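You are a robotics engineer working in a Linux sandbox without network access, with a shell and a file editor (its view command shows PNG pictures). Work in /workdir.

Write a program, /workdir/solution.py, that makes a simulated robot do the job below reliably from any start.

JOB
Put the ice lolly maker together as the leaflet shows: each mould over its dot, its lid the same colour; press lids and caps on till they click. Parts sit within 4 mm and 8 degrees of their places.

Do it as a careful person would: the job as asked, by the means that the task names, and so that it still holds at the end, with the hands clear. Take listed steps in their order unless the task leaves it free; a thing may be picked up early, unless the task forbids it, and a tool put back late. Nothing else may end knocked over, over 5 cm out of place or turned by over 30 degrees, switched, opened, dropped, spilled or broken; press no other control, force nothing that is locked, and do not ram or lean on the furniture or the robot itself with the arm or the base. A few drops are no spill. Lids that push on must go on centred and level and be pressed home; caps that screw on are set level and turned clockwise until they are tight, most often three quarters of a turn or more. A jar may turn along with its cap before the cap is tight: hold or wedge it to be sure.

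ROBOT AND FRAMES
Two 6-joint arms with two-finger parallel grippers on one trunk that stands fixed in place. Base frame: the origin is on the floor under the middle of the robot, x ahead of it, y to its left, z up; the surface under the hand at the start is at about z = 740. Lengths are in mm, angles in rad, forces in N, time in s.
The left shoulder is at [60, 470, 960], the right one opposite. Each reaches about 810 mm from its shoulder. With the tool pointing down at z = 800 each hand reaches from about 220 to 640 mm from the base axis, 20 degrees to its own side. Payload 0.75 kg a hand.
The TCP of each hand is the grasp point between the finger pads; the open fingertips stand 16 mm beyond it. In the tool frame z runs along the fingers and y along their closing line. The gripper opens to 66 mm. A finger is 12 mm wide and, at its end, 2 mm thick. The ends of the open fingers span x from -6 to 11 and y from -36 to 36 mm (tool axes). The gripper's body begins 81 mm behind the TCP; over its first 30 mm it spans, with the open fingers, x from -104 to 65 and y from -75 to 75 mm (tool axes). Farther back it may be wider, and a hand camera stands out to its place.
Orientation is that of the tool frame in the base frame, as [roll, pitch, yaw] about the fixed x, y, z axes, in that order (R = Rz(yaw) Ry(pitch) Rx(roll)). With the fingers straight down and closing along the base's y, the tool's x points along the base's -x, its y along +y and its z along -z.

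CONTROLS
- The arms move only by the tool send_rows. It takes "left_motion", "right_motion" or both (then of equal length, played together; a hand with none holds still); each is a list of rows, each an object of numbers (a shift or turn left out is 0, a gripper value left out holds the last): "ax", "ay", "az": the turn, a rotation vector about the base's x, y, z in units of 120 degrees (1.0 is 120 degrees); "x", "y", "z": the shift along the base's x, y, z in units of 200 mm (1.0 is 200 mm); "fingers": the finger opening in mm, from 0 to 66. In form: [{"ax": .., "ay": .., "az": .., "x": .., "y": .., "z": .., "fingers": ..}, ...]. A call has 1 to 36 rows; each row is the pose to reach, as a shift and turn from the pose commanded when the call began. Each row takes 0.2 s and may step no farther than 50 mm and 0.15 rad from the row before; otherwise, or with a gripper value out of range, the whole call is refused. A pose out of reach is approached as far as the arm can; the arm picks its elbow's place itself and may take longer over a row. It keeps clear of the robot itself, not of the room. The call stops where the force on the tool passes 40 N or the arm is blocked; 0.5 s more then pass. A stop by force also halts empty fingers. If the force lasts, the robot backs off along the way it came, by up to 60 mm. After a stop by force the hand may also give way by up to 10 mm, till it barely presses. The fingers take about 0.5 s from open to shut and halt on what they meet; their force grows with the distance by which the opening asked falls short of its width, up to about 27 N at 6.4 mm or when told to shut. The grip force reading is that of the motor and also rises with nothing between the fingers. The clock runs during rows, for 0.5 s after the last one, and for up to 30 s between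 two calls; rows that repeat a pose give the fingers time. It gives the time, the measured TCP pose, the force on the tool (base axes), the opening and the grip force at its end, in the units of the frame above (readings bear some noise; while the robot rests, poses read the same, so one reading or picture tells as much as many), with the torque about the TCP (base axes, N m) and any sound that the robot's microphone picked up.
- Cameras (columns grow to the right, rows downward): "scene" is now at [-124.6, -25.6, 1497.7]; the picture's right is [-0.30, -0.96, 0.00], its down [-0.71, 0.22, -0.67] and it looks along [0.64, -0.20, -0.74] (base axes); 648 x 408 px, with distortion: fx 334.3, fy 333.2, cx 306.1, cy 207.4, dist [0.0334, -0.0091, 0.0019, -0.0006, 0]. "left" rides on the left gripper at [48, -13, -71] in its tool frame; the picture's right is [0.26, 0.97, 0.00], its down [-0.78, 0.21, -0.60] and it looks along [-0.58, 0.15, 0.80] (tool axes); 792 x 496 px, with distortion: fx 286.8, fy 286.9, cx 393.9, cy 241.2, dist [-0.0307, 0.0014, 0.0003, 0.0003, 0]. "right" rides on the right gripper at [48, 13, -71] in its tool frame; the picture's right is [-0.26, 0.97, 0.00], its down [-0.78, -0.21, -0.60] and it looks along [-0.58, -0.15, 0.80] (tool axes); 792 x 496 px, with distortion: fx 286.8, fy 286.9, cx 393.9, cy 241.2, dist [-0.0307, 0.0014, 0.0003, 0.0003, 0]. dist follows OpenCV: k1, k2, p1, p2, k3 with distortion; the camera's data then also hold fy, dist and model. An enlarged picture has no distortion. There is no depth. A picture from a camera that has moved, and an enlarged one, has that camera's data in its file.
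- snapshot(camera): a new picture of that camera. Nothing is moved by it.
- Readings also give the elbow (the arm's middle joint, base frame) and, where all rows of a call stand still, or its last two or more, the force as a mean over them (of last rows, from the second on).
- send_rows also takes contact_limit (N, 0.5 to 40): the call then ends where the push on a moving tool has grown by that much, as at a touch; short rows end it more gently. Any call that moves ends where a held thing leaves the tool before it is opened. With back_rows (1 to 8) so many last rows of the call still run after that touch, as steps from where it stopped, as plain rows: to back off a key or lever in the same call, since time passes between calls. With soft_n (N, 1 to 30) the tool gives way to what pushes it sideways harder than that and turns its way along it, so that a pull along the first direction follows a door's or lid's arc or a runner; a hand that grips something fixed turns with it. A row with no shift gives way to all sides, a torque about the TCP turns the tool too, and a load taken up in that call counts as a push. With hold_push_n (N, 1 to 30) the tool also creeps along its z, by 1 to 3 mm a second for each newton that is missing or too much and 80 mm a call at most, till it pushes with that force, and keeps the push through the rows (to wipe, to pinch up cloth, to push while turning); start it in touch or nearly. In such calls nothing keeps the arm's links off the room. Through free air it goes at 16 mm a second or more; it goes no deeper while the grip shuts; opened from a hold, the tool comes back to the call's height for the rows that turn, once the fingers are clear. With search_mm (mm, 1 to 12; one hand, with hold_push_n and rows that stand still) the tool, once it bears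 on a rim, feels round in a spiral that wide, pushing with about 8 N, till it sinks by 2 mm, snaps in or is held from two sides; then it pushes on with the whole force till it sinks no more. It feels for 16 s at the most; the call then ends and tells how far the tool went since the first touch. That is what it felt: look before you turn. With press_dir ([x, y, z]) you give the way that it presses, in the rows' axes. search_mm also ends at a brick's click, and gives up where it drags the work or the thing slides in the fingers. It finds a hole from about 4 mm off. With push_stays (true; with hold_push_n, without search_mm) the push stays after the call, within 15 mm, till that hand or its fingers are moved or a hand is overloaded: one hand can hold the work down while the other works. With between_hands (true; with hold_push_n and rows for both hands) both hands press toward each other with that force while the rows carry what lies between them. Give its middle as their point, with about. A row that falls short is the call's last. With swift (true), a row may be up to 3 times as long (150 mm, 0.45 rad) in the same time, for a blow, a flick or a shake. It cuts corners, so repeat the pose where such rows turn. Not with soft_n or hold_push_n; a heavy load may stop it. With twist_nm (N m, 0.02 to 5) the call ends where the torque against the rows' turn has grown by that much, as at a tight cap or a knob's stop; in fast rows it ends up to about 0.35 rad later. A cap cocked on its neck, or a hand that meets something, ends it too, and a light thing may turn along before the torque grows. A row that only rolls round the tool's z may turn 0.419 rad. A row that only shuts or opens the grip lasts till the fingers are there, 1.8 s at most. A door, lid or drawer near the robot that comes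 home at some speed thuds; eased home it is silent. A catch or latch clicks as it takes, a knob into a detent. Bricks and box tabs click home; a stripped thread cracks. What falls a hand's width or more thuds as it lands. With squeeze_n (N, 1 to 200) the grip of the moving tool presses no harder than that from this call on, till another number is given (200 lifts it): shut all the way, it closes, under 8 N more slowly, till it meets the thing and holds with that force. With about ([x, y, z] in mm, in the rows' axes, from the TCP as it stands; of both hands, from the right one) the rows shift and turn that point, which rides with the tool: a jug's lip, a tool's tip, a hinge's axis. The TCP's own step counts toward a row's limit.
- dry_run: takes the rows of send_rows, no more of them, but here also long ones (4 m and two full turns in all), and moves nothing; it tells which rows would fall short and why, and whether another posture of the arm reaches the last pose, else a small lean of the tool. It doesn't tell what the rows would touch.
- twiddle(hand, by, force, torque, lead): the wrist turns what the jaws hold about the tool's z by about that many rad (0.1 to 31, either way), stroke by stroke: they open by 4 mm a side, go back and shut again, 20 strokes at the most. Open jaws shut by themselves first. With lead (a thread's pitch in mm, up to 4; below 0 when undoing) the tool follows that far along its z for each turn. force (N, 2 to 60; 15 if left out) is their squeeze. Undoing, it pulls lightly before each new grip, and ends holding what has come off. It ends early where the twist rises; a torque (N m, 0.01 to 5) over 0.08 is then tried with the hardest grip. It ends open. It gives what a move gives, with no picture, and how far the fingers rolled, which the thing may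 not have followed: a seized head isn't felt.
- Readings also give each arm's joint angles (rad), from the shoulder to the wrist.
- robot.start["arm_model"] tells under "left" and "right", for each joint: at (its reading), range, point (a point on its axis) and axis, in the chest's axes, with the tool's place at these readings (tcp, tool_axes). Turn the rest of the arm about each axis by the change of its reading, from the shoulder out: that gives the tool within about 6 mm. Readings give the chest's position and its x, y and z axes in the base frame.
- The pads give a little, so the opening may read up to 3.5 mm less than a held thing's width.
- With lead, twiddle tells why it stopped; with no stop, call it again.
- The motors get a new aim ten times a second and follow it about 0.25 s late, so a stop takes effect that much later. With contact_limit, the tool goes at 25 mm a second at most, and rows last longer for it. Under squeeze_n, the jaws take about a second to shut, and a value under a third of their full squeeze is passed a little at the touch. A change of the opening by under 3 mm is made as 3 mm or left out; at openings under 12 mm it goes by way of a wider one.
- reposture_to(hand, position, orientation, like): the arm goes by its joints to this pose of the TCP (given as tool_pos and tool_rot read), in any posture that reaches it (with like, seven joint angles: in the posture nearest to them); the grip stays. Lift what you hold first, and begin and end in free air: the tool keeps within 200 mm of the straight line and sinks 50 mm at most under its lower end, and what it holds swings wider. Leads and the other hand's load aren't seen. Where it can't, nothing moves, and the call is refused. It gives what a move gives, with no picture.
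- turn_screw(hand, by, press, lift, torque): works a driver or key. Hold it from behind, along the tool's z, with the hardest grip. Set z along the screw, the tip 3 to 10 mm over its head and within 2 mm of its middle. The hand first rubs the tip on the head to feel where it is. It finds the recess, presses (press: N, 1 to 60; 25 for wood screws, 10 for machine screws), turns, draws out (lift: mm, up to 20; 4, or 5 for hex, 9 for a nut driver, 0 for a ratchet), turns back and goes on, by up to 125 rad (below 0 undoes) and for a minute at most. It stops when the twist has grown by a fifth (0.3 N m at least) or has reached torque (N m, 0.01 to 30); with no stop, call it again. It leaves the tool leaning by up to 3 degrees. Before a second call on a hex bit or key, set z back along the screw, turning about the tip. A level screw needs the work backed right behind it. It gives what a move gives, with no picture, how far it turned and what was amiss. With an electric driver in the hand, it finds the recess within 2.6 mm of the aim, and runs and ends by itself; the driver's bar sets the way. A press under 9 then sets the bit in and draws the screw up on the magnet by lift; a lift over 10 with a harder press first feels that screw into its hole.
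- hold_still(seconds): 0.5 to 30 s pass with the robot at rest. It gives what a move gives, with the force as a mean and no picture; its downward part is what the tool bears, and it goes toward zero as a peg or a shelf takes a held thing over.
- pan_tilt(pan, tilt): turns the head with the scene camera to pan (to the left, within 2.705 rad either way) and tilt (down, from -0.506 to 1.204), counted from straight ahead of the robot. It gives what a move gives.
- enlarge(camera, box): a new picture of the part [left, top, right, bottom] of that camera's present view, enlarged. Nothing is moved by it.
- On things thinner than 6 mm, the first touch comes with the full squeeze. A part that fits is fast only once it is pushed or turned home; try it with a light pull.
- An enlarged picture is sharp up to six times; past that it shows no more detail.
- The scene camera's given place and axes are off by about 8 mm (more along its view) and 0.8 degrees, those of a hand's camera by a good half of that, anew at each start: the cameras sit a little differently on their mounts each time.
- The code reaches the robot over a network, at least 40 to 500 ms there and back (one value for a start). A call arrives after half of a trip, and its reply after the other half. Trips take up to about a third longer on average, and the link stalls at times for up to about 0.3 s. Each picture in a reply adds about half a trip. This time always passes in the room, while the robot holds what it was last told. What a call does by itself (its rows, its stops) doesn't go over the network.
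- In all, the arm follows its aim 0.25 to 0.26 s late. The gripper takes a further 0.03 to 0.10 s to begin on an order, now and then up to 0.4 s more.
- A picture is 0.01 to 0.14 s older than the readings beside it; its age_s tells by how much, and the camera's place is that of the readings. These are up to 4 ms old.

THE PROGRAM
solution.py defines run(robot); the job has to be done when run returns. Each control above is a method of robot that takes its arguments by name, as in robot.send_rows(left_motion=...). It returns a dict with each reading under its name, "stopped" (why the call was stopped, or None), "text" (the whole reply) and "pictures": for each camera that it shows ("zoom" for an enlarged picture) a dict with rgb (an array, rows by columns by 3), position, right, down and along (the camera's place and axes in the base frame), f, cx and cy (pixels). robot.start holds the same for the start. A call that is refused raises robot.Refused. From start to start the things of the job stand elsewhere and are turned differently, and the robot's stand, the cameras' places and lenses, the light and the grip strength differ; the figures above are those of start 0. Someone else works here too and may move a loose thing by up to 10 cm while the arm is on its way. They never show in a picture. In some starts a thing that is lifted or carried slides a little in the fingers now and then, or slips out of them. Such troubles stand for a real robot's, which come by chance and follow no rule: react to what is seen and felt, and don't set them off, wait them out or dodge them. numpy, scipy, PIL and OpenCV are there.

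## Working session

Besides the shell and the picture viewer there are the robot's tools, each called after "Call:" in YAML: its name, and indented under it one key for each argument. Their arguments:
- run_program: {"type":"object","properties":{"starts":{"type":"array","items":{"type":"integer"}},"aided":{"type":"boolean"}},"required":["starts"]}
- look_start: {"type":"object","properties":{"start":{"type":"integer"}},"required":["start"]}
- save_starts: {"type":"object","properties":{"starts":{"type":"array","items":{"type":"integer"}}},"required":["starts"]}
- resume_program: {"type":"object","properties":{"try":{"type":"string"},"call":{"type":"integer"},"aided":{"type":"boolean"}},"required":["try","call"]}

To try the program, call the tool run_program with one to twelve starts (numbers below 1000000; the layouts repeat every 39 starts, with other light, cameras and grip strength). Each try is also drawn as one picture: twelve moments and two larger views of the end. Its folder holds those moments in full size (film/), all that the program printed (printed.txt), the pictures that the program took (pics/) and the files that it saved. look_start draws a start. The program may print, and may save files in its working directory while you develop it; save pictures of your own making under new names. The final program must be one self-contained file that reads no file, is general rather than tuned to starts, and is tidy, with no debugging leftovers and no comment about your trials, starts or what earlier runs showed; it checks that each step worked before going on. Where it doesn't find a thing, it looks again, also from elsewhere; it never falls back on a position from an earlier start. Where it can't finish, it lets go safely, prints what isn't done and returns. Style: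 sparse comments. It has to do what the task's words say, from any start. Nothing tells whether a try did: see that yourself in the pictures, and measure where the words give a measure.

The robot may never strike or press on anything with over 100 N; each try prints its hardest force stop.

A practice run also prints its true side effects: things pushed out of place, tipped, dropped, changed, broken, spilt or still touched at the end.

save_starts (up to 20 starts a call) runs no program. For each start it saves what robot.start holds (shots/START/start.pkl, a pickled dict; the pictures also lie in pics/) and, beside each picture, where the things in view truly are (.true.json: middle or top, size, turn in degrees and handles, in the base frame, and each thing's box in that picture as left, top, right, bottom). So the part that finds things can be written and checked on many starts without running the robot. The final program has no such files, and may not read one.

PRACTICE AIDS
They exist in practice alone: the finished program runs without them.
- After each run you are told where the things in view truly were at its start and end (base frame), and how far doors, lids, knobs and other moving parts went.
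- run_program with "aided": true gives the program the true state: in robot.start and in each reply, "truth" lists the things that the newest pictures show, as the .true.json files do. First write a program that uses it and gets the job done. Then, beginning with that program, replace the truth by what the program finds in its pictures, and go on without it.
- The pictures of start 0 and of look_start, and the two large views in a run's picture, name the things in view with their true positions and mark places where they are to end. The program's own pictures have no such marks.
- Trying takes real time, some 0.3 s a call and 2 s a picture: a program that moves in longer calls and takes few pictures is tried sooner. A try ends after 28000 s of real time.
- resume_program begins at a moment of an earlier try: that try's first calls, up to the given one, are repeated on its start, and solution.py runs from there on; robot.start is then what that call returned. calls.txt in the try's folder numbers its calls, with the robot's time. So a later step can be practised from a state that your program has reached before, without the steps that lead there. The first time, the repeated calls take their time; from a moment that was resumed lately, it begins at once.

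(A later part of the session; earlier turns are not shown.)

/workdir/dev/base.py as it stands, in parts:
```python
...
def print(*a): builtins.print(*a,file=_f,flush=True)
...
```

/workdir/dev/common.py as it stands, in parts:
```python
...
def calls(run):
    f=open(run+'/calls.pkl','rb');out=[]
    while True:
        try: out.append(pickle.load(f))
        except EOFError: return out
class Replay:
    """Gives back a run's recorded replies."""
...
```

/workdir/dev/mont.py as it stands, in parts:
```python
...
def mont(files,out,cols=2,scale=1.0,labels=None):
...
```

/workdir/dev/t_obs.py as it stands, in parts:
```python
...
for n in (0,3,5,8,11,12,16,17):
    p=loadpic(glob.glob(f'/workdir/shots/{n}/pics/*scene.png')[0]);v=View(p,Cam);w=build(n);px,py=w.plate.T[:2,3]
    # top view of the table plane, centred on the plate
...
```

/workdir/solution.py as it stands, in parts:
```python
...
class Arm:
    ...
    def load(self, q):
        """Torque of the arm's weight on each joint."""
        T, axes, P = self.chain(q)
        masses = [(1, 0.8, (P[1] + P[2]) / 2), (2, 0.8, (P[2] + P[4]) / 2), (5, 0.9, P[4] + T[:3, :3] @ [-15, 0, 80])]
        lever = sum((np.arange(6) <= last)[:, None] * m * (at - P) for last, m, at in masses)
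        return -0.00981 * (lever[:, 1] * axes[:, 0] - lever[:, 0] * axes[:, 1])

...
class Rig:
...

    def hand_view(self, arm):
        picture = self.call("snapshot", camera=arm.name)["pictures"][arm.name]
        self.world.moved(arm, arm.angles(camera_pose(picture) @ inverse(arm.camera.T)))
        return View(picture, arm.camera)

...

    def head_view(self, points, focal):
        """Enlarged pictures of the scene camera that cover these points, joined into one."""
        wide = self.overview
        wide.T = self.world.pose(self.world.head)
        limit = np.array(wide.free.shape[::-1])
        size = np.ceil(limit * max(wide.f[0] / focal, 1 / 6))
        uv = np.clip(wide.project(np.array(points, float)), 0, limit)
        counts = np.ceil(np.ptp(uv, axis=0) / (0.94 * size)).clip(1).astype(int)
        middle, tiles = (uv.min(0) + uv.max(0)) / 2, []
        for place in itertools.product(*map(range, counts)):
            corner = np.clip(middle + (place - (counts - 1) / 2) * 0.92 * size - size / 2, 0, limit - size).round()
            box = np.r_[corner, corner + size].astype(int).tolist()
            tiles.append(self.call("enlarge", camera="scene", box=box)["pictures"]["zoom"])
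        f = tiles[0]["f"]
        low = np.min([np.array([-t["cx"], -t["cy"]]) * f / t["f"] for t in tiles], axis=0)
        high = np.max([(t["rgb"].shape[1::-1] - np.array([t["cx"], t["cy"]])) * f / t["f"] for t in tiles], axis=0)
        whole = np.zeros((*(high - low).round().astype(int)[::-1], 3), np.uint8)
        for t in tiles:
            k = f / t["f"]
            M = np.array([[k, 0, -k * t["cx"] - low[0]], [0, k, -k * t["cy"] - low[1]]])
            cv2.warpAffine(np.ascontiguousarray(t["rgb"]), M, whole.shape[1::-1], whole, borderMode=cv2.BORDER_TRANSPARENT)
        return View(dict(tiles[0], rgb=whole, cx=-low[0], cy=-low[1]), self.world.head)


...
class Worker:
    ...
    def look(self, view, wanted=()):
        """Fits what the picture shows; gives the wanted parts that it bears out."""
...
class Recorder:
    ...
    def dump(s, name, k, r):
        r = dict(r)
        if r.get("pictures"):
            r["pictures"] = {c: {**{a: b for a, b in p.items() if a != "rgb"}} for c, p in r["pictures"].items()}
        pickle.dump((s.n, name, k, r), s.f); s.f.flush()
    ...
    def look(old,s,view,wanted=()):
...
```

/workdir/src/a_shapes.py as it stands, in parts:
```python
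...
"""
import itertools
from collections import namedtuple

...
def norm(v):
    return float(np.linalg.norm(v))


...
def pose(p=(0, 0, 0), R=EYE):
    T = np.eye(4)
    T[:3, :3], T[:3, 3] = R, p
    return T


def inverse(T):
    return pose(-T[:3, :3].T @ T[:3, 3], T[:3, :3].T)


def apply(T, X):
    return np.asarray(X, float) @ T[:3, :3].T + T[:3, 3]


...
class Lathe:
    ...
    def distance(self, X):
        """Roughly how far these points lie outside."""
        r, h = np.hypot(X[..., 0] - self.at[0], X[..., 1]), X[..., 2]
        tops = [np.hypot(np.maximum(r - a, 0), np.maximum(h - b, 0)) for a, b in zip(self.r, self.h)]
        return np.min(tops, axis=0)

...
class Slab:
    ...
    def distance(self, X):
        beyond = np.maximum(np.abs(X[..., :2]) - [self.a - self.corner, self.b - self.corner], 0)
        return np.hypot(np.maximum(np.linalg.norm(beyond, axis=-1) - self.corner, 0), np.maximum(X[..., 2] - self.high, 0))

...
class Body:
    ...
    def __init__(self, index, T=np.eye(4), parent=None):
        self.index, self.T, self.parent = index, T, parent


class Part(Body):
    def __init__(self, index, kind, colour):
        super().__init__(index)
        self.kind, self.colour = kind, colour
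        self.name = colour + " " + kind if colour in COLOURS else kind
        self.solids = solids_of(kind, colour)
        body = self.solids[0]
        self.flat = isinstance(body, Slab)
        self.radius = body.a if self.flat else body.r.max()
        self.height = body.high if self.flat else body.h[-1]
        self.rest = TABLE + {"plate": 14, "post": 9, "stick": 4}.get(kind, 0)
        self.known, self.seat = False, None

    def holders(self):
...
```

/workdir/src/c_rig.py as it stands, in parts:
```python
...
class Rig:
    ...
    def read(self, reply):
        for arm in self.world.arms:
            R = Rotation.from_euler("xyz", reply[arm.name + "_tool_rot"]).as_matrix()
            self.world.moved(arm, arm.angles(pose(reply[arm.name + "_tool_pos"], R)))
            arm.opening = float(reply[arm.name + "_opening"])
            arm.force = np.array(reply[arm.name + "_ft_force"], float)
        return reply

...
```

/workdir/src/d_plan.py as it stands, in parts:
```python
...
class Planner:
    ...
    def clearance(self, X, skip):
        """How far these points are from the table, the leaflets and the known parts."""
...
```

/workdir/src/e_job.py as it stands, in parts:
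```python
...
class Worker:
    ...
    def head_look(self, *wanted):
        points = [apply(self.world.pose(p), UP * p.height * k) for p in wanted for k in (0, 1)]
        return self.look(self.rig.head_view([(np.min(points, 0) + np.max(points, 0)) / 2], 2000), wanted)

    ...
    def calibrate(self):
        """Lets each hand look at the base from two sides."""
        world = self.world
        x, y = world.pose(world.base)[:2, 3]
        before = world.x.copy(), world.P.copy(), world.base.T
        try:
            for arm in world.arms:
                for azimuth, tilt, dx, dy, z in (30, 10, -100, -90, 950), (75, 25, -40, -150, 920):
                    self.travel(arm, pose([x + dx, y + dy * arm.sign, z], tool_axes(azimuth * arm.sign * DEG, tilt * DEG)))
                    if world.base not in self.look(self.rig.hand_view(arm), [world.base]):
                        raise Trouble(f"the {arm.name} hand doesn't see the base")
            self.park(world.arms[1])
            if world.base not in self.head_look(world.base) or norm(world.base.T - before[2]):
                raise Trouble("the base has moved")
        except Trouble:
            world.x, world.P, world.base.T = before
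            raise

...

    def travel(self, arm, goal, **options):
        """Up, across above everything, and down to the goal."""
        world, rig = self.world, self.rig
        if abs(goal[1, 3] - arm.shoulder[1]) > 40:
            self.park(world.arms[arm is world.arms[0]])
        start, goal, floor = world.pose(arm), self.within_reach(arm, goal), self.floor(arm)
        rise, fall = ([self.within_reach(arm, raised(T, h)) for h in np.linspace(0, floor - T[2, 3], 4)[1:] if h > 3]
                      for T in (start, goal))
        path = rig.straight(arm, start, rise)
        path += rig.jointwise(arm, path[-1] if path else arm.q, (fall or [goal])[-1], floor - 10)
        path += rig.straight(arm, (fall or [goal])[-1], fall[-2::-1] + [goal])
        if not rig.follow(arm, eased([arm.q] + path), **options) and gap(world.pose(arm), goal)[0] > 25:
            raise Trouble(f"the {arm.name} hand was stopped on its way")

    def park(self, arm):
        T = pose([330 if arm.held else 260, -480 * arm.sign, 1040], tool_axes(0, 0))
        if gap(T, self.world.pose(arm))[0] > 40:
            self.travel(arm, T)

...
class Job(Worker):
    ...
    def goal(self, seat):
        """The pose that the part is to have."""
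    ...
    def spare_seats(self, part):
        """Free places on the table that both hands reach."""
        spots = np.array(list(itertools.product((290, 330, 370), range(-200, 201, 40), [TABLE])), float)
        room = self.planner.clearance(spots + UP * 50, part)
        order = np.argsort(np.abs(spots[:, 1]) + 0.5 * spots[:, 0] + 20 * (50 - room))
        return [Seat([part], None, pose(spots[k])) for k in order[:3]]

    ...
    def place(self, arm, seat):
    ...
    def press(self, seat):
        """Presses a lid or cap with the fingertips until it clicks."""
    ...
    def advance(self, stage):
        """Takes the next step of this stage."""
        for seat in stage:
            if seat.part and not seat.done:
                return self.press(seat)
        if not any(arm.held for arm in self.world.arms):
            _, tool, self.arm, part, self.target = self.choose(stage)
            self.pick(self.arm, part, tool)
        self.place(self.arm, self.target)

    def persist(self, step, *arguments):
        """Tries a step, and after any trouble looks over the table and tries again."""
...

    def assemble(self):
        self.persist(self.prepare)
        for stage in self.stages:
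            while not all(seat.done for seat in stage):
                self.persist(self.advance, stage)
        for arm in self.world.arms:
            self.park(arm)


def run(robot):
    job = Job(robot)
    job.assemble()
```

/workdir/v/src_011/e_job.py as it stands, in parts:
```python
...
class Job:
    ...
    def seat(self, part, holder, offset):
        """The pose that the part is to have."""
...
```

```bash
cd /workdir && cat > dev/ed.py <<'EOF'
def sub(f,a,b):
    f='/workdir/'+(f if '/' in f else {'a':'src/a_shapes.py','b':'src/b_world.py','c':'src/c_rig.py','d':'src/d_plan.py','e':'src/e_job.py'}[f])
    s=open(f).read();assert s.count(a)==1,(f,s.count(a),a);open(f,'w').write(s.replace(a,b))
def cut(f,a,b,new):
    f='/workdir/'+(f if '/' in f else {'a':'src/a_shapes.py','b':'src/b_world.py','c':'src/c_rig.py','d':'src/d_plan.py','e':'src/e_job.py'}[f])
    s=open(f).read();assert s.count(a)==1,(f,s.count(a),a);i=s.index(a);j=s.index(b,i+1) if b else len(s);open(f,'w').write(s[:i]+new+s[j:])
EOF
cd dev && python3 - <<'EOF'
from ed import *
sub('a','self.index, self.T, self.parent = index, T, parent','self.index, self.T, self.parent, self.known = index, T, parent, False')
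sub('a','        self.known, self.seat = False, None\n','        self.seat = None\n')
cut('e','        room = self.planner.clearance(spots','        return [Seat','''        room = np.min([other.distance(apply(inverse(self.world.pose(other)), spots))
                       for other in self.world.parts if other.known and other is not part], axis=0)
        order = np.argsort(np.abs(spots[:, 1]) + 0.5 * spots[:, 0] + 20 * np.maximum(70 - room, 0))
''')
sub('e','''            if world.base not in self.head_look(world.base) or norm(world.base.T - before[2]):
''','''            start = world.base.T
            if world.base not in self.head_look(world.base) or world.base.T is not start:
''')
sub('e','''    def travel(self, arm, goal, **options):
        """Up, across above everything, and down to the goal."""
        world, rig = self.world, self.rig
        if abs(goal[1, 3] - arm.shoulder[1]) > 40:
            self.park(world.arms[arm is world.arms[0]])
''','''    def travel(self, arm, goal, **options):
        self.park(self.world.arms[arm is self.world.arms[0]])
        self.cross(arm, goal, **options)

    def cross(self, arm, goal, **options):
        """Up, across above everything, and down to the goal."""
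        world, rig = self.world, self.rig
''')
sub('e','''[0] > 40:
            self.travel(arm, T)''','''[0] > 40:
            self.cross(arm, T)''')
sub('e','''                return self.press(seat)
''','''                return self.press(seat)
        if all(seat.done for seat in stage):
            return
''')
cut('e','    def assemble(self)',None,'''    def assemble(self):
        self.persist(self.prepare)
        for stage in self.stages:
            while not all(seat.done for seat in stage):
                self.persist(self.advance, stage)

    def withdraw(self):
        """Puts back what is still held, and takes the hands away."""
        for arm in self.world.arms:
            with contextlib.suppress(Trouble):
                if arm.held:
                    self.place(arm, self.origin)
            with contextlib.suppress(Trouble):
                self.park(arm)


def run(robot):
    job = Job(robot)
    with contextlib.suppress(Trouble):
        job.assemble()
    job.withdraw()
    undone = [f"{seat.parts[0].name} on the {seat.holder.name}" for seat in job.seats if not seat.done]
    print("Not done: " + ", ".join(undone) if undone else "The lolly maker is put together.")
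''')
sub('a','import itertools\n','import contextlib\nimport itertools\n')
EOF
cd .. && dev/build.sh abcde dev/rec.py dev/trace.py
```

```text
(no output)
```

Call:
run_program:
  starts: [0]
  aided: true

```text
start 0: the program ran to its end; ended at 864 s after 551 calls; force stops 0; side effects: none; picture: runs/012_start0/film.png
truly, at the start (base frame, mm): lolly stand base middle [404.0, -16.0, 754.0], turned -83.0 degrees; mould plate middle [536.0, -10.0, 757.0], turned -85.0 degrees; stand post middle [445.0, -245.0, 793.0], turned -97.0 degrees; stand post middle [495.0, -251.0, 793.0], turned -97.0 degrees; red lolly mould middle [439.0, 203.0, 784.0], turned -131.0 degrees; lolly stick middle [439.0, -289.0, 795.0], turned -97.0 degrees; yellow lolly mould middle [298.0, 44.0, 784.0], turned 167.0 degrees; lolly stick middle [434.0, -334.0, 795.0], turned -97.0 degrees; green lolly mould middle [512.0, 207.0, 784.0], turned 94.0 degrees; lolly stick middle [489.0, -296.0, 795.0], turned -97.0 degrees; blue lolly mould middle [307.0, 220.0, 784.0], turned -66.0 degrees; lolly stick middle [483.0, -340.0, 795.0], turned -97.0 degrees; post cap middle [307.0, -62.0, 748.0], turned -80.0 degrees; post cap middle [258.0, 150.0, 748.0], turned -128.0 degrees; red mould lid middle [278.0, -342.0, 750.0], turned -144.0 degrees; yellow mould lid middle [595.0, -358.0, 750.0], turned 102.0 degrees
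truly, at the end (base frame, mm): lolly stand base middle [404.0, -16.0, 754.0], turned -84.0 degrees; mould plate middle [403.0, -15.0, 827.0], turned -84.0 degrees; stand post middle [391.0, 98.0, 796.0], turned 1.0 degrees; stand post middle [417.0, -130.0, 796.0], turned -119.0 degrees; red lolly mould middle [396.0, 57.0, 805.0], turned -156.0 degrees; lolly stick middle [473.0, 107.0, 750.0], turned 28.0 degrees; yellow lolly mould middle [401.0, 9.0, 805.0], turned 175.0 degrees; lolly stick middle [539.0, -58.0, 749.0], turned -113.0 degrees; green lolly mould middle [406.0, -39.0, 805.0], turned 59.0 degrees; lolly stick middle [396.0, 57.0, 849.0], turned -24.0 degrees; blue lolly mould middle [411.0, -87.0, 805.0], turned -139.0 degrees; lolly stick middle [401.0, 9.0, 849.0], turned -39.0 degrees; post cap middle [417.0, -130.0, 840.0], turned -68.0 degrees; post cap middle [391.0, 98.0, 840.0], turned 161.0 degrees; red mould lid middle [395.0, 57.0, 850.0], turned -20.0 degrees; yellow mould lid middle [401.0, 9.0, 850.0], turned 130.0 degrees
Trouble: the stick isn't seen where it should be.
The lolly maker is put together.
```

```bash
cd /workdir && grep -v "look \|settle" runs/012_start0/log.txt | cut -c1-260
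```

```text
  [10] search red mould[438, 209] yellow mould[297, 50] green mould[511, 214] blue mould[305, 226] base[403, -10] plate[534, -4] rack[463, -286] red lid[277, -336] yellow lid[594, -352] green lid[362, -240] blue lid[295, -107] cap[306, -56] cap[256, 156]
[21] post at [ 446. -239.] -> base [-115.    0.] right cost 2.1 az-37 tilt30 cpu 0.3 real 45
  [42] sink p0:14.7(-1,-0)F3 p0:15.0(0,1)F8 p4:0.6(-4,-3)F2 p0:0.0(-0,0)F4 p0:-0.2(-0,0)F7 p4:-0.3(-0,0)F11
  [43] release az60 tilt30 opening 16.5 span 16.5
[46] post at [ 494. -247.] -> base [115.   0.] right cost 0.0 az63 tilt0 cpu 0.1 real 79
  [73] sink p0:17.3(-0,-1)F4 p0:14.2(-0,-1)F4 p0:11.2(-1,-1)F3 p0:8.2(-1,-0)F4 p0:5.5(-1,-0)F4 p0:2.2(-1,-1)F4 p0:0.8(-1,-0)F3 p0:0.1(-1,-1)F6 p0:0.1(-1,-1)F6 p4:0.0(-0,0)F9
  [74] release az40 tilt2 opening 16.5 span 16.5
[77] plate at [534.  -6.] -> base [0. 0.] left cost 3.0 az-85 tilt30 cpu 0.4 real 114
  [103] sink p0:16.5(0,1)F2 p0:12.8(0,-0)F5 p0:8.4(-1,0)F5 p0:4.9(-0,0)F4 p0:1.6(0,-0)F5 p0:0.4(-0,0)F4 p0:0.4(-1,0)F4 p4:0.2(-0,0)F7
  [104] release az-83 tilt31 opening 55.7 span 55.7
[107] cap at [305. -58.] -> plate [115.   0.] right cost 0.2 az30 tilt9 cpu 0.3 real 153
  [132] sink p0:10.3(1,1)F5 p0:7.1(1,0)F5 p0:2.6(0,0)F2 p0:1.4(0,1)F3 p0:1.4(1,1)F4 p4:1.2(1,1)F9 p8:1.0(1,1)F14 p12:1.1(0,1)F8 p16:-0.3(0,1)F22*
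  [133] release az40 tilt9 opening 20.5 span 20.5
[136] cap at [255. 154.] -> plate [-115.    0.] left cost 0.2 az20 tilt3 cpu 0.1 real 192
  [162] sink p0:7.2(-0,-1)F4 p0:2.3(-1,-1)F3 p0:1.0(1,-2)F6 p0:0.9(-1,-1)F4 p4:0.7(-0,-1)F10 p8:0.3(0,-1)F14 p12:0.1(0,-1)F18 p16:-1.2(0,-1)F20*
  [163] release az-50 tilt4 opening 20.7 span 20.7
[166] blue mould at [304. 224.] -> plate [72.  0.] left cost 1.9 az20 tilt30 cpu 0.2 real 234
  [190] sink p0:70.2(-0,1)F2 p0:64.9(-2,1)F3 p0:61.5(-1,0)F3 p0:44.3(-1,0)F3 p0:29.1(0,-0)F5 p0:15.2(-0,1)F4 p0:8.4(-2,3)F2 p0:-0.9(-3,3)F-1 p0:-1.5(-0,0)F2 p4:-1.2(-2,3)F3
  [191] release az-60 tilt31 opening 33.1 span 33.2
[194] green mould at [510. 212.] -> plate [24.  0.] left cost 0.7 az-30 tilt18 cpu 0.1 real 273
  [222] sink p0:70.7(-1,-0)F2 p0:68.2(-0,-0)F4 p0:65.0(1,-1)F3 p0:61.5(0,1)F4 p0:44.2(0,-1)F4 p0:16.6(-3,4)F0 p0:13.1(1,1)F3 p0:9.7(0,2)F2 p0:4.4(0,1)F2 p0:0.3(-0,0)F4 p0:1.2(-3,3)F1 p4:-0.1(-0,1)F8
  [223] release az-60 tilt19 opening 32.9 span 33.1
[226] yellow mould at [296.  48.] -> plate [-24.   0.] left cost 0.2 az-60 tilt12 cpu 0.1 real 315
  [253] sink p0:72.5(-0,-0)F1 p0:71.6(-1,1)F3 p4:61.8(-2,3)F-0 p0:43.7(-0,-0)F3 p0:18.3(-3,4)F2 p0:13.1(-0,-0)F3 p0:12.7(-0,-0)F5 p4:5.2(-2,2)F2 p4:0.3(-2,2)F5 p4:0.2(-0,0)F9
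  [254] release az-50 tilt13 opening 32.9 span 32.9
[257] red mould at [436. 207.] -> plate [-72.   0.] left cost 0.0 az-30 tilt3 cpu 0.1 real 353
  [281] sink p0:76.3(0,0)F3 p4:71.8(-1,0)F1 p4:68.5(-1,0)F4 p4:65.4(-1,0)F4 p4:61.7(-0,-0)F4 p4:38.2(-3,3)F4 p4:17.4(-2,2)F4 p4:9.2(-1,1)F4 p4:5.8(-2,2)F5 p4:0.4(-2,2)F2 p4:-0.3(-1,2)F7
  [282] release az-50 tilt4 opening 32.9 span 32.9
[285] red lid at [ 277. -338.] -> red mould [0. 0.] right cost 1.6 az-70 tilt21 cpu 0.1 real 391
  [312] sink p0:13.7(1,0)F3 p4:4.3(-2,-3)F3 p0:2.3(-1,-1)F4 p0:0.9(0,-1)F2 p0:0.8(0,-1)F3 p4:0.8(1,0)F9 p8:0.7(1,0)F12 p12:0.2(0,-0)F14 p16:0.1(0,-0)F19 p20:-1.2(-1,-0)F23*
  [313] release az60 tilt21 opening 40.3 span 40.3
[316] yellow lid at [ 594. -353.] -> yellow mould [0. 0.] right cost 0.4 az30 tilt15 cpu 0.1 real 454
  [340] sink p0:12.9(1,-0)F4 p0:8.5(1,-1)F4 p0:2.4(-0,-2)F2 p0:0.6(1,-0)F6 p0:0.3(1,-0)F9 p4:0.2(1,-0)F11 p8:-0.8(0,-0)F13*
  [341] release az60 tilt15 opening 40.5 span 40.5
[344] green lid at [ 362. -242.] -> green mould [0. 0.] right cost 0.3 az-20 tilt6 cpu 0.1 real 497
  [365] sink p0:5.6(-1,-1)F2 p0:0.8(1,0)F7 p0:1.0(1,0)F10 p4:0.7(-0,-1)F8 p8:0.6(1,1)F14 p12:-0.6(0,-0)F20*
  [366] release az50 tilt6 opening 40.7 span 40.9
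[369] blue lid at [ 295. -108.] -> blue mould [0. 0.] right cost 0.2 az20 tilt9 cpu 0.1 real 545
  [396] sink p0:7.0(-0,0)F3 p0:3.4(1,0)F3 p0:1.7(0,-0)F4 p0:1.4(1,0)F5 p4:1.1(1,1)F11 p8:1.0(1,1)F16 p12:0.6(1,1)F19 p16:-0.5(1,-0)F18*
  [397] release az60 tilt8 opening 41.0 span 41.2
[400] stick at [ 486. -292.] -> red lid [0. 0.] right cost 1.3 az-17 tilt27 cpu 0.6 real 597
  [425] sink p0:61.4(0,2)F3 p0:59.6(1,1)F2 p0:50.5(-2,-1)F-3 p0:29.3(-2,-2)F-1 p0:12.3(-0,-0)F4 p0:11.1(-0,0)F4 p4:2.5(-1,-2)F3 p0:-0.2(1,-0)F2 p4:-0.5(1,0)F10
  [426] release az60 tilt28 opening 14.4 span 14.4
[429] stick at [ 481. -336.] -> yellow lid [0. 0.] right cost 0.6 az-7 tilt18 cpu 0.4 real 641
  [459] sink p0:64.5(-0,-2)F4 p0:61.2(1,-0)F1 p0:58.9(1,0)F1 p0:56.9(0,-0)F4 p0:54.4(0,-0)F2 p0:33.4(-2,-3)F4 p0:13.6(-0,-1)F4 p0:10.3(-0,-0)F3 p0:9.4(-0,-0)F4 p4:0.5(-1,-3)F3 p0:-0.2(-1,-2)F3 p4:-0.5(1,-0)F7
  [460] release az50 tilt18 opening 14.2 span 14.2
[463] stick at [ 437. -287.] -> green lid [0. 0.] right cost 0.2 az23 tilt9 cpu 0.2 real 689
  [478] REGAIN stick 0.16 False 0.0mm 0.0deg
  [488] sink p0:65.3(1,-1)F3 p0:61.9(0,-0)F3 p0:59.0(-0,1)F4 p0:58.1(-1,1)F2 p4:56.9(-0,1)F13 p8:55.8(-1,1)F13 p12:52.9(2,4)F20 p16:37.4(-2,4)F21 p16:30.9(-8,14)F25
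  [492] REGAIN stick 0.29 True 17.3mm 5.7deg
  [493] REGAIN stick 0.11 False 0.0mm 0.0deg
  [507] sink p0:62.2(1,-0)F4 p0:57.9(1,0)F5 p0:54.8(-0,-0)F2 p0:33.3(-3,-2)F2 p0:14.0(-3,-2)F1 p0:8.2(-1,-1)F2 p0:3.9(-1,-1)F4 p0:2.2(-1,-0)F4 p0:-2.1(-1,-1)F3 p4:-7.0(-3,-2)F3
  [508] release az50 tilt10 opening 12.2 span 14.1
  [509] !! None thud ['heard: thud']
[512] TROUBLE the stick isn't seen where it should be
[519] stick at [ 431. -331.] -> blue lid [0. 0.] right cost 0.0 az24 tilt3 cpu 0.1 real 765
  [533] REGAIN stick 0.54 True 7.3mm 0.8deg
  [534] REGAIN stick 0.29 False 0.0mm 0.0deg
  [545] sink p0:59.2(-0,-1)F-2 p0:55.4(1,-1)F2 p0:50.9(5,1)F10 p4:24.8(-4,-4)F4 p0:12.6(4,0)F8 p0:12.0(4,-0)F8 p4:7.3(1,-3)F7 p4:-1.3(-2,-1)F4 p0:-3.9(-0,-0)F3
  [546] release az50 tilt7 opening 13.5 span 14.1
  [547] !! None thud ['heard: thud']
[551] END real 822 cpu 51
```

View /workdir/runs/012_start0/film.png

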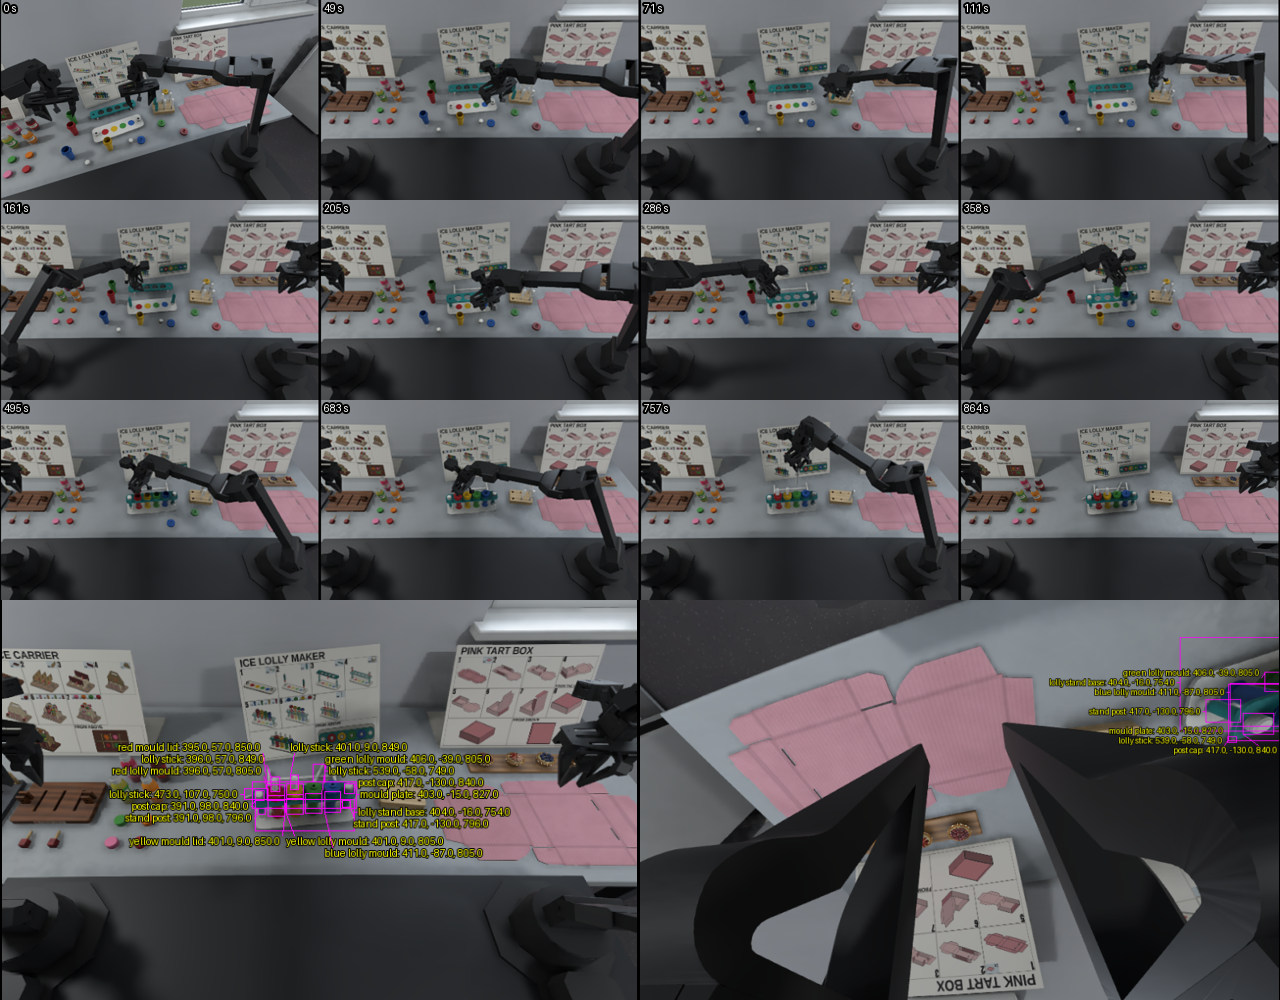

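```bash
cd /workdir && sed -n '/^\[463\]/,$p' runs/012_start0/log.txt | grep "look\|settle" | cut -c1-200; cat dev/mont.py; cat > dev/ov.py <<'EOF'
import sys,glob,cv2
sys.path.insert(0,'/workdir/dev')
from mont import mont
run=glob.glob('/workdir/runs/'+sys.argv[1]+'*')[0];box=[int(x) for x in sys.argv[2].split(',')];cols=int(sys.argv[3]);ims=[]
for n in sys.argv[4:]:
    im=cv2.imread(glob.glob(f'{run}/ov/{n.zfill(4 if n.isdigit() else 5)}*')[0])[...,::-1]
    if len(box)>=4: im=im[box[1]:box[3],box[0]:box[2]]
    im=im.copy();cv2.putText(im,n,(30,25),0,.8,(255,255,0),2);ims.append(im)
mont(ims,'/workdir/v/a.png',cols,min(1.5,1500/cols/ims[0].shape[1]))
EOF
python3 dev/ov.py 012 400,100,1200,800 3 476 478 479 533 534 535
```

```text
  [465] look right stick=1.00/d1.0 | 
  [467] look right stick=1.00/d0.2 | 
  [468] settle 1 [-1.5  0.   1.7] 0.2deg
  [470] settle 2 [-0.4 -0.3 -1.4] 0.3deg
  [471] look right stick=0.88/d0.2 | 
  [475] look right stick=0.63/d3.0/L2 green lid=1.00/d0.4 green mould=0.83/d0.6 plate=0.94/d0.6 base=1.00/d0.5 | 
  [477] look right stick=0.71/d2.1 green lid=0.90/d0.2 green mould=-X/d0.3 plate=0.90/d0.4 base=1.00/d0.3 | 
  [478] look head stick=0.19X/d0.2 green lid=0.91/d0.2 green mould=0.58/d0.2 plate=0.97/d0.3 base=0.99/d0.5 | 
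  [479] settle 1 [-0.6  0.3  1.3] 0.8deg
  [492] look right stick=0.35/d13.0/L6 green lid=0.87/d4.9 green mould=0.58/d3.7 plate=0.84/d3.4 base=1.00/d0.3 | 
  [493] look head stick=0.24X/d0.5/L6 green lid=0.94/d0.3/L2 green mould=0.65/d0.9/L2 plate=0.97/d0.7 base=0.98/d0.6 | 
  [497] settle 4 [-0.1 -1.7 -2.4] 0.3deg
  [511] look right stick=-X/d0.7 green lid=0.95/d0.7 green mould=0.69/d0.6 plate=0.93/d0.3 base=1.00/d0.3 | 
  [512] look head stick=0.35X/d0.3 green lid=0.89/d0.3 green mould=0.58/d0.2 plate=0.99/d0.3 base=0.99/d0.2 | 
  [519] look head stick=0.65/d0.2 | sst:0.5
  [521] look right stick=1.00/d0.8 | 
  [523] look right stick=1.00/d0.3 | 
  [523] settle 0 [-2.2  0.8  5. ] 0.3deg
  [526] settle 3 [-1.   0.6 -0.9] 0.3deg
  [527] look right stick=0.88/d0.3 | 
  [531] look right stick=0.60/d5.0/L5 blue lid=0.98/d0.8 blue mould=-X/d0.8 plate=0.99/d0.8 base=0.98/d1.2 | 
  [533] look right stick=0.52/d7.2 blue lid=0.97/d0.3 blue mould=-X/d0.2 plate=0.95/d0.2 base=1.00/d0.1 | 
  [534] look head stick=0.13X/d0.1 blue lid=0.88/d0.1 blue mould=0.65/d0.1 plate=0.99/d0.1 base=0.99/d0.1 | sst:0.4
  [536] settle 2 [ 0.8  0.2 -1.2] 0.2deg
  [549] look right stick=0.28X/d2.1 blue lid=1.00/d2.1 blue mould=0.69/d1.5 plate=0.96/d1.1 base=1.00/d0.7 | 
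  [550] look head stick=0.51/d0.5 blue lid=0.95/d0.2 blue mould=0.79/d0.2 plate=1.00/d0.3 base=0.99/d0.6 | sst:0.5
import sys
from PIL import Image, ImageDraw
def mont(files,out,cols=2,scale=1.0,labels=None):
    ims=[Image.open(f).convert('RGB') if isinstance(f,str) else Image.fromarray(f) for f in files]
    ims=[i.resize((int(i.width*scale),int(i.height*scale)),Image.LANCZOS) for i in ims]
    w=max(i.width for i in ims);h=max(i.height for i in ims)
    rows=(len(ims)+cols-1)//cols
    M=Image.new('RGB',(w*cols,h*rows))
    d=ImageDraw.Draw(M)
    for k,i in enumerate(ims):
        M.paste(i,((k%cols)*w,(k//cols)*h))
        t=labels[k] if labels else (files[k][-30:] if isinstance(files[k],str) else str(k))
        d.text(((k%cols)*w+3,(k//cols)*h+3),t,fill=(255,255,0))
    M.save(out)
if __name__=='__main__':
    mont(sys.argv[4:],sys.argv[1],int(sys.argv[2]),float(sys.argv[3]))Traceback (most recent call last):
  File "/workdir/dev/ov.py", line 6, in <module>
    im=cv2.imread(glob.glob(f'{run}/ov/{n.zfill(4 if n.isdigit() else 5)}*')[0])[...,::-1]
                  ~~~~~~~~~~~~~~~~~~~~~~~~~~~~~~~~~~~~~~~~~~~~~~~~~~~~~~~~~~^^^
IndexError: list index out of range
```

```bash
cd /workdir && python3 dev/ov.py 012 400,100,1200,900 3 475 477 478 531 533 534
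```

```text
(no output)
```

View /workdir/v/a.png

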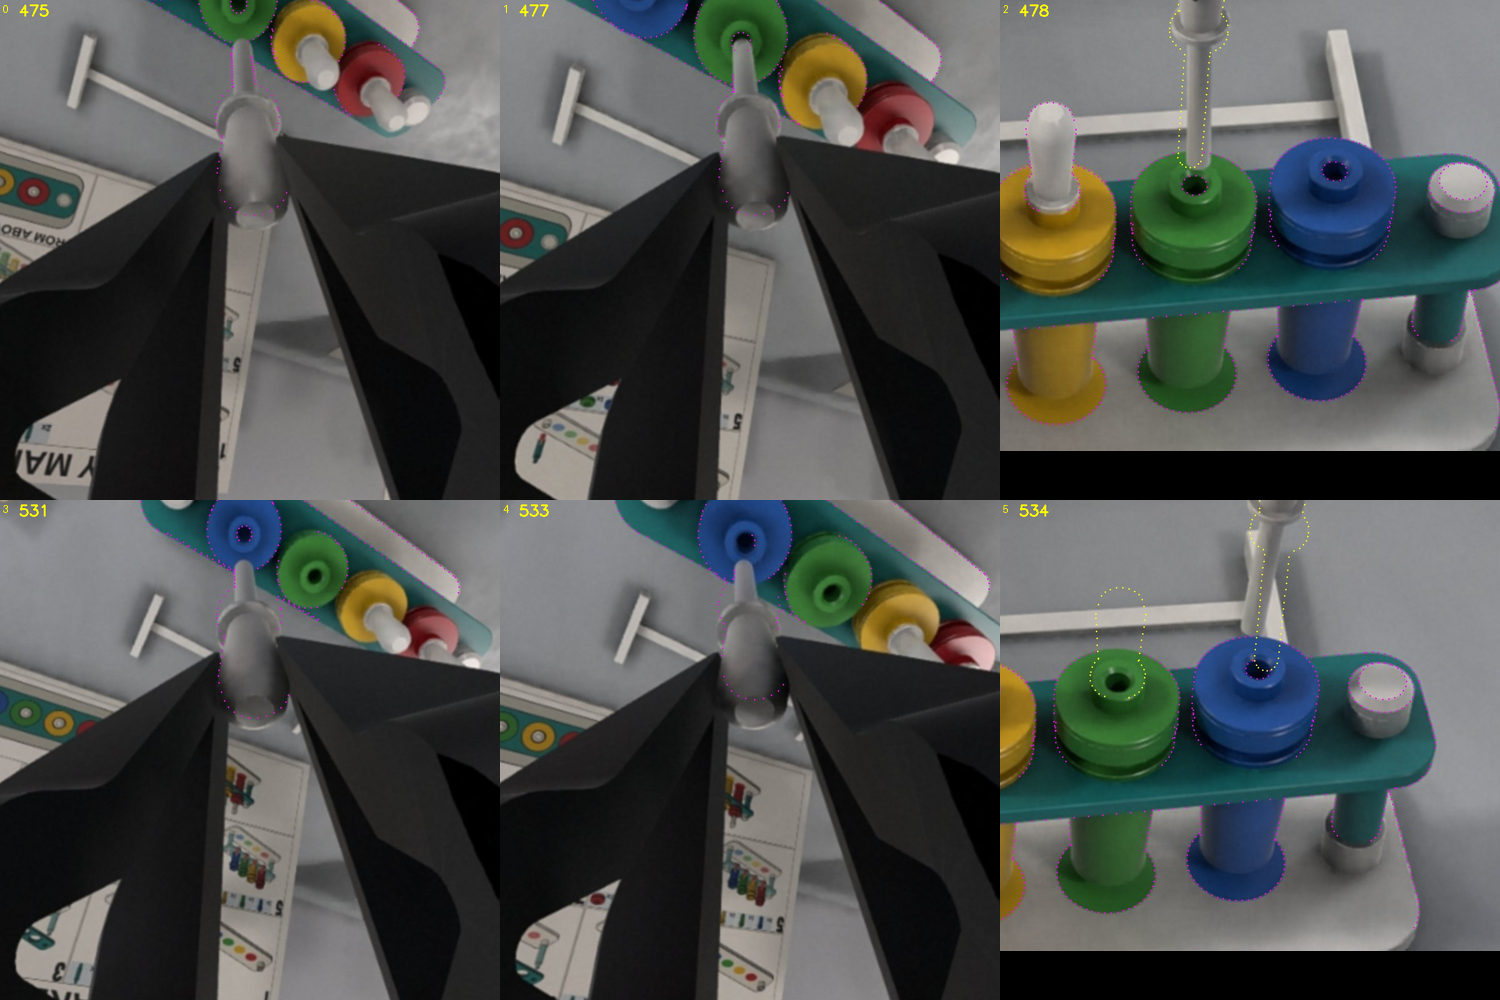

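```bash
cd /workdir && sed -n '/^\[400\]/,/^\[463\]/p' runs/012_start0/log.txt | grep "look" | cut -c1-60 | tr '\n' ' '; cat > dev/raw.py <<'EOF'
from common import *
def picmap(run):
    C=calls(run);files=sorted(glob.glob(run+'/pics/*.png'),key=lambda f:int(os.path.basename(f).split('_')[0]))[3:];k=0;m={}
    for n,name,kw,r in C[1:]:
        for c in (r.get('pictures') or {}): m[n]=files[k];k+=1
    return m
if __name__=='__main__':
    run=glob.glob('/workdir/runs/'+sys.argv[1]+'*')[0];m=picmap(run);box=[int(x) for x in sys.argv[2].split(',')];cols=int(sys.argv[3]);ims=[]
    for n in sys.argv[4:]:
        im=cv2.imread(m[int(n)])[...,::-1]
        if len(box)>=4: im=im[box[1]:box[3],box[0]:box[2]]
        ims.append(np.clip(im*1.35,0,255).astype(np.uint8))
    mont(ims,'/workdir/v/a.png',cols,1500/cols/ims[0].shape[1],sys.argv[4:])
EOF
python3 dev/raw.py 012 345,65,445,245 6 411 413 444 446 475 477 492 531 533 471 527 511
```

```text
  [402] look right stick=0.68/d1.0 | sst:0.5   [404] look right stick=0.67/d0.5 |    [407] look right stick=0.75/d0.4 |    [411] look right stick=0.75/d0.5/L2 red lid=1.00/d1.0 red    [413] look right stick=0.78/d0.1 red lid=0.94/d0.1 red mou   [414] look head stick=0.88/d0.8 red lid=0.98/d0.3 red moul   [429] look right stick=1.00/d0.6 red lid=1.00/d0.7 red mou   [431] look right stick=0.89/d2.0 |    [433] look right stick=0.78/d0.5 |    [436] look right stick=0.74/d0.3 |    [440] look right stick=0.74/d0.9/L2 yellow lid=1.00/d0.3 y   [442] look right stick=0.70/d0.0 yellow lid=1.00/d0.2 yell   [443] look head stick=0.71/d0.4 yellow lid=0.98/d0.2 yello   [463] look right stick=1.00/d0.9 yellow lid=0.95/d0.9 yell Traceback (most recent call last):
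  File "/workdir/dev/raw.py", line 10, in <module>
    im=cv2.imread(m[int(n)])[...,::-1]
                  ~^^^^^^^^
KeyError: 444
```

```bash
cd /workdir && python3 dev/raw.py 012 345,65,445,245 6 411 413 440 442 475 477 492 531 533 471 527 429
```

```text
(no output)
```

View /workdir/v/a.png

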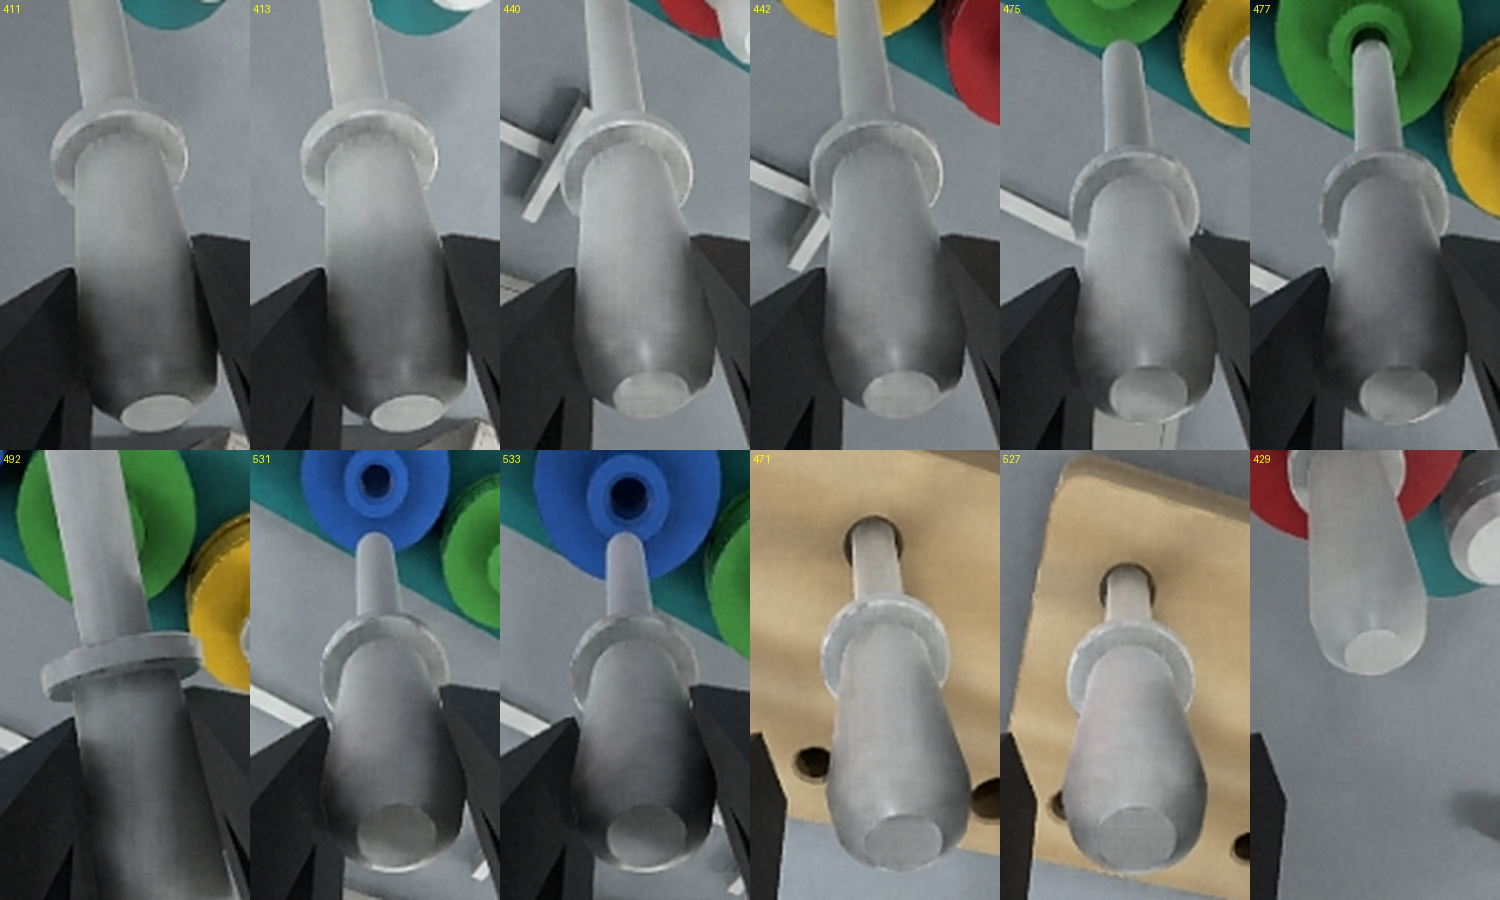

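```bash
cd /workdir && cat > dev/states.py <<'EOF'
"""Replays a run with its own program and saves the filter's state before each look."""
from common import *
import tempfile
def bodies(w): return [w.head]+[b for a in w.arms for b in(a,a.camera,a.fingers)]+w.parts
def freeze(w):
    B=bodies(w);ix=lambda b:None if b is None else next(k for k,c in enumerate(B) if c is b)
    return dict(x=w.x.copy(),P=w.P.copy(),B=[(b.q,b.opening,ix(b.held)) if hasattr(b,'q') else (b.T.copy(),ix(b.parent),b.known) for b in B])
def thaw(w,s):
    B=bodies(w);w.x,w.P=s['x'].copy(),s['P'].copy();ob=lambda k:None if k is None else B[k]
    for b,v in zip(B,s['B']):
        if hasattr(b,'q'): b.q,b.opening,b.held=v[0],v[1],ob(v[2])
        else: b.T,b.parent,b.known=v[0].copy(),ob(v[1]),v[2]
def states(run):
    run=glob.glob('/workdir/runs/'+run+'*')[0]
    if os.path.exists(run+'/states.pkl'): return pickle.load(open(run+'/states.pkl','rb'))
    here=os.getcwd();os.chdir(tempfile.mkdtemp());G={};exec(open(run+'/solution.py').read(),G);r=Replay(run);out={}
    def hook(name):
        old=getattr(G['Rig'],name)
        def f(s,*a):
            v=old(s,*a);out[r.n]=dict(freeze(s.world),file=r.file,cam=bodies(s.world).index(v.camera),big=v.image.shape[1]>1000);return v
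        setattr(G['Rig'],name,f)
    hook('hand_view');hook('head_view')
    try: G['_run'](r)
    except BaseException as e: print('replay ended',r.n,repr(e))
    os.chdir(here);pickle.dump(out,open(run+'/states.pkl','wb'));return out
if __name__=='__main__':
    for r in sys.argv[1:]: print(r,len(states(r)))
EOF
time python3 dev/states.py 012; df -h /workdir | tail -1; du -sh runs/012*
```

```text
Trouble: the stick isn't seen where it should be.
The lolly maker is put together.
012 121
/dev/vda        252G  1.8G   80G   3% /
112M	runs/012_start0
real	0m48.573s
user	0m45.454s
sys	0m1.173s
```

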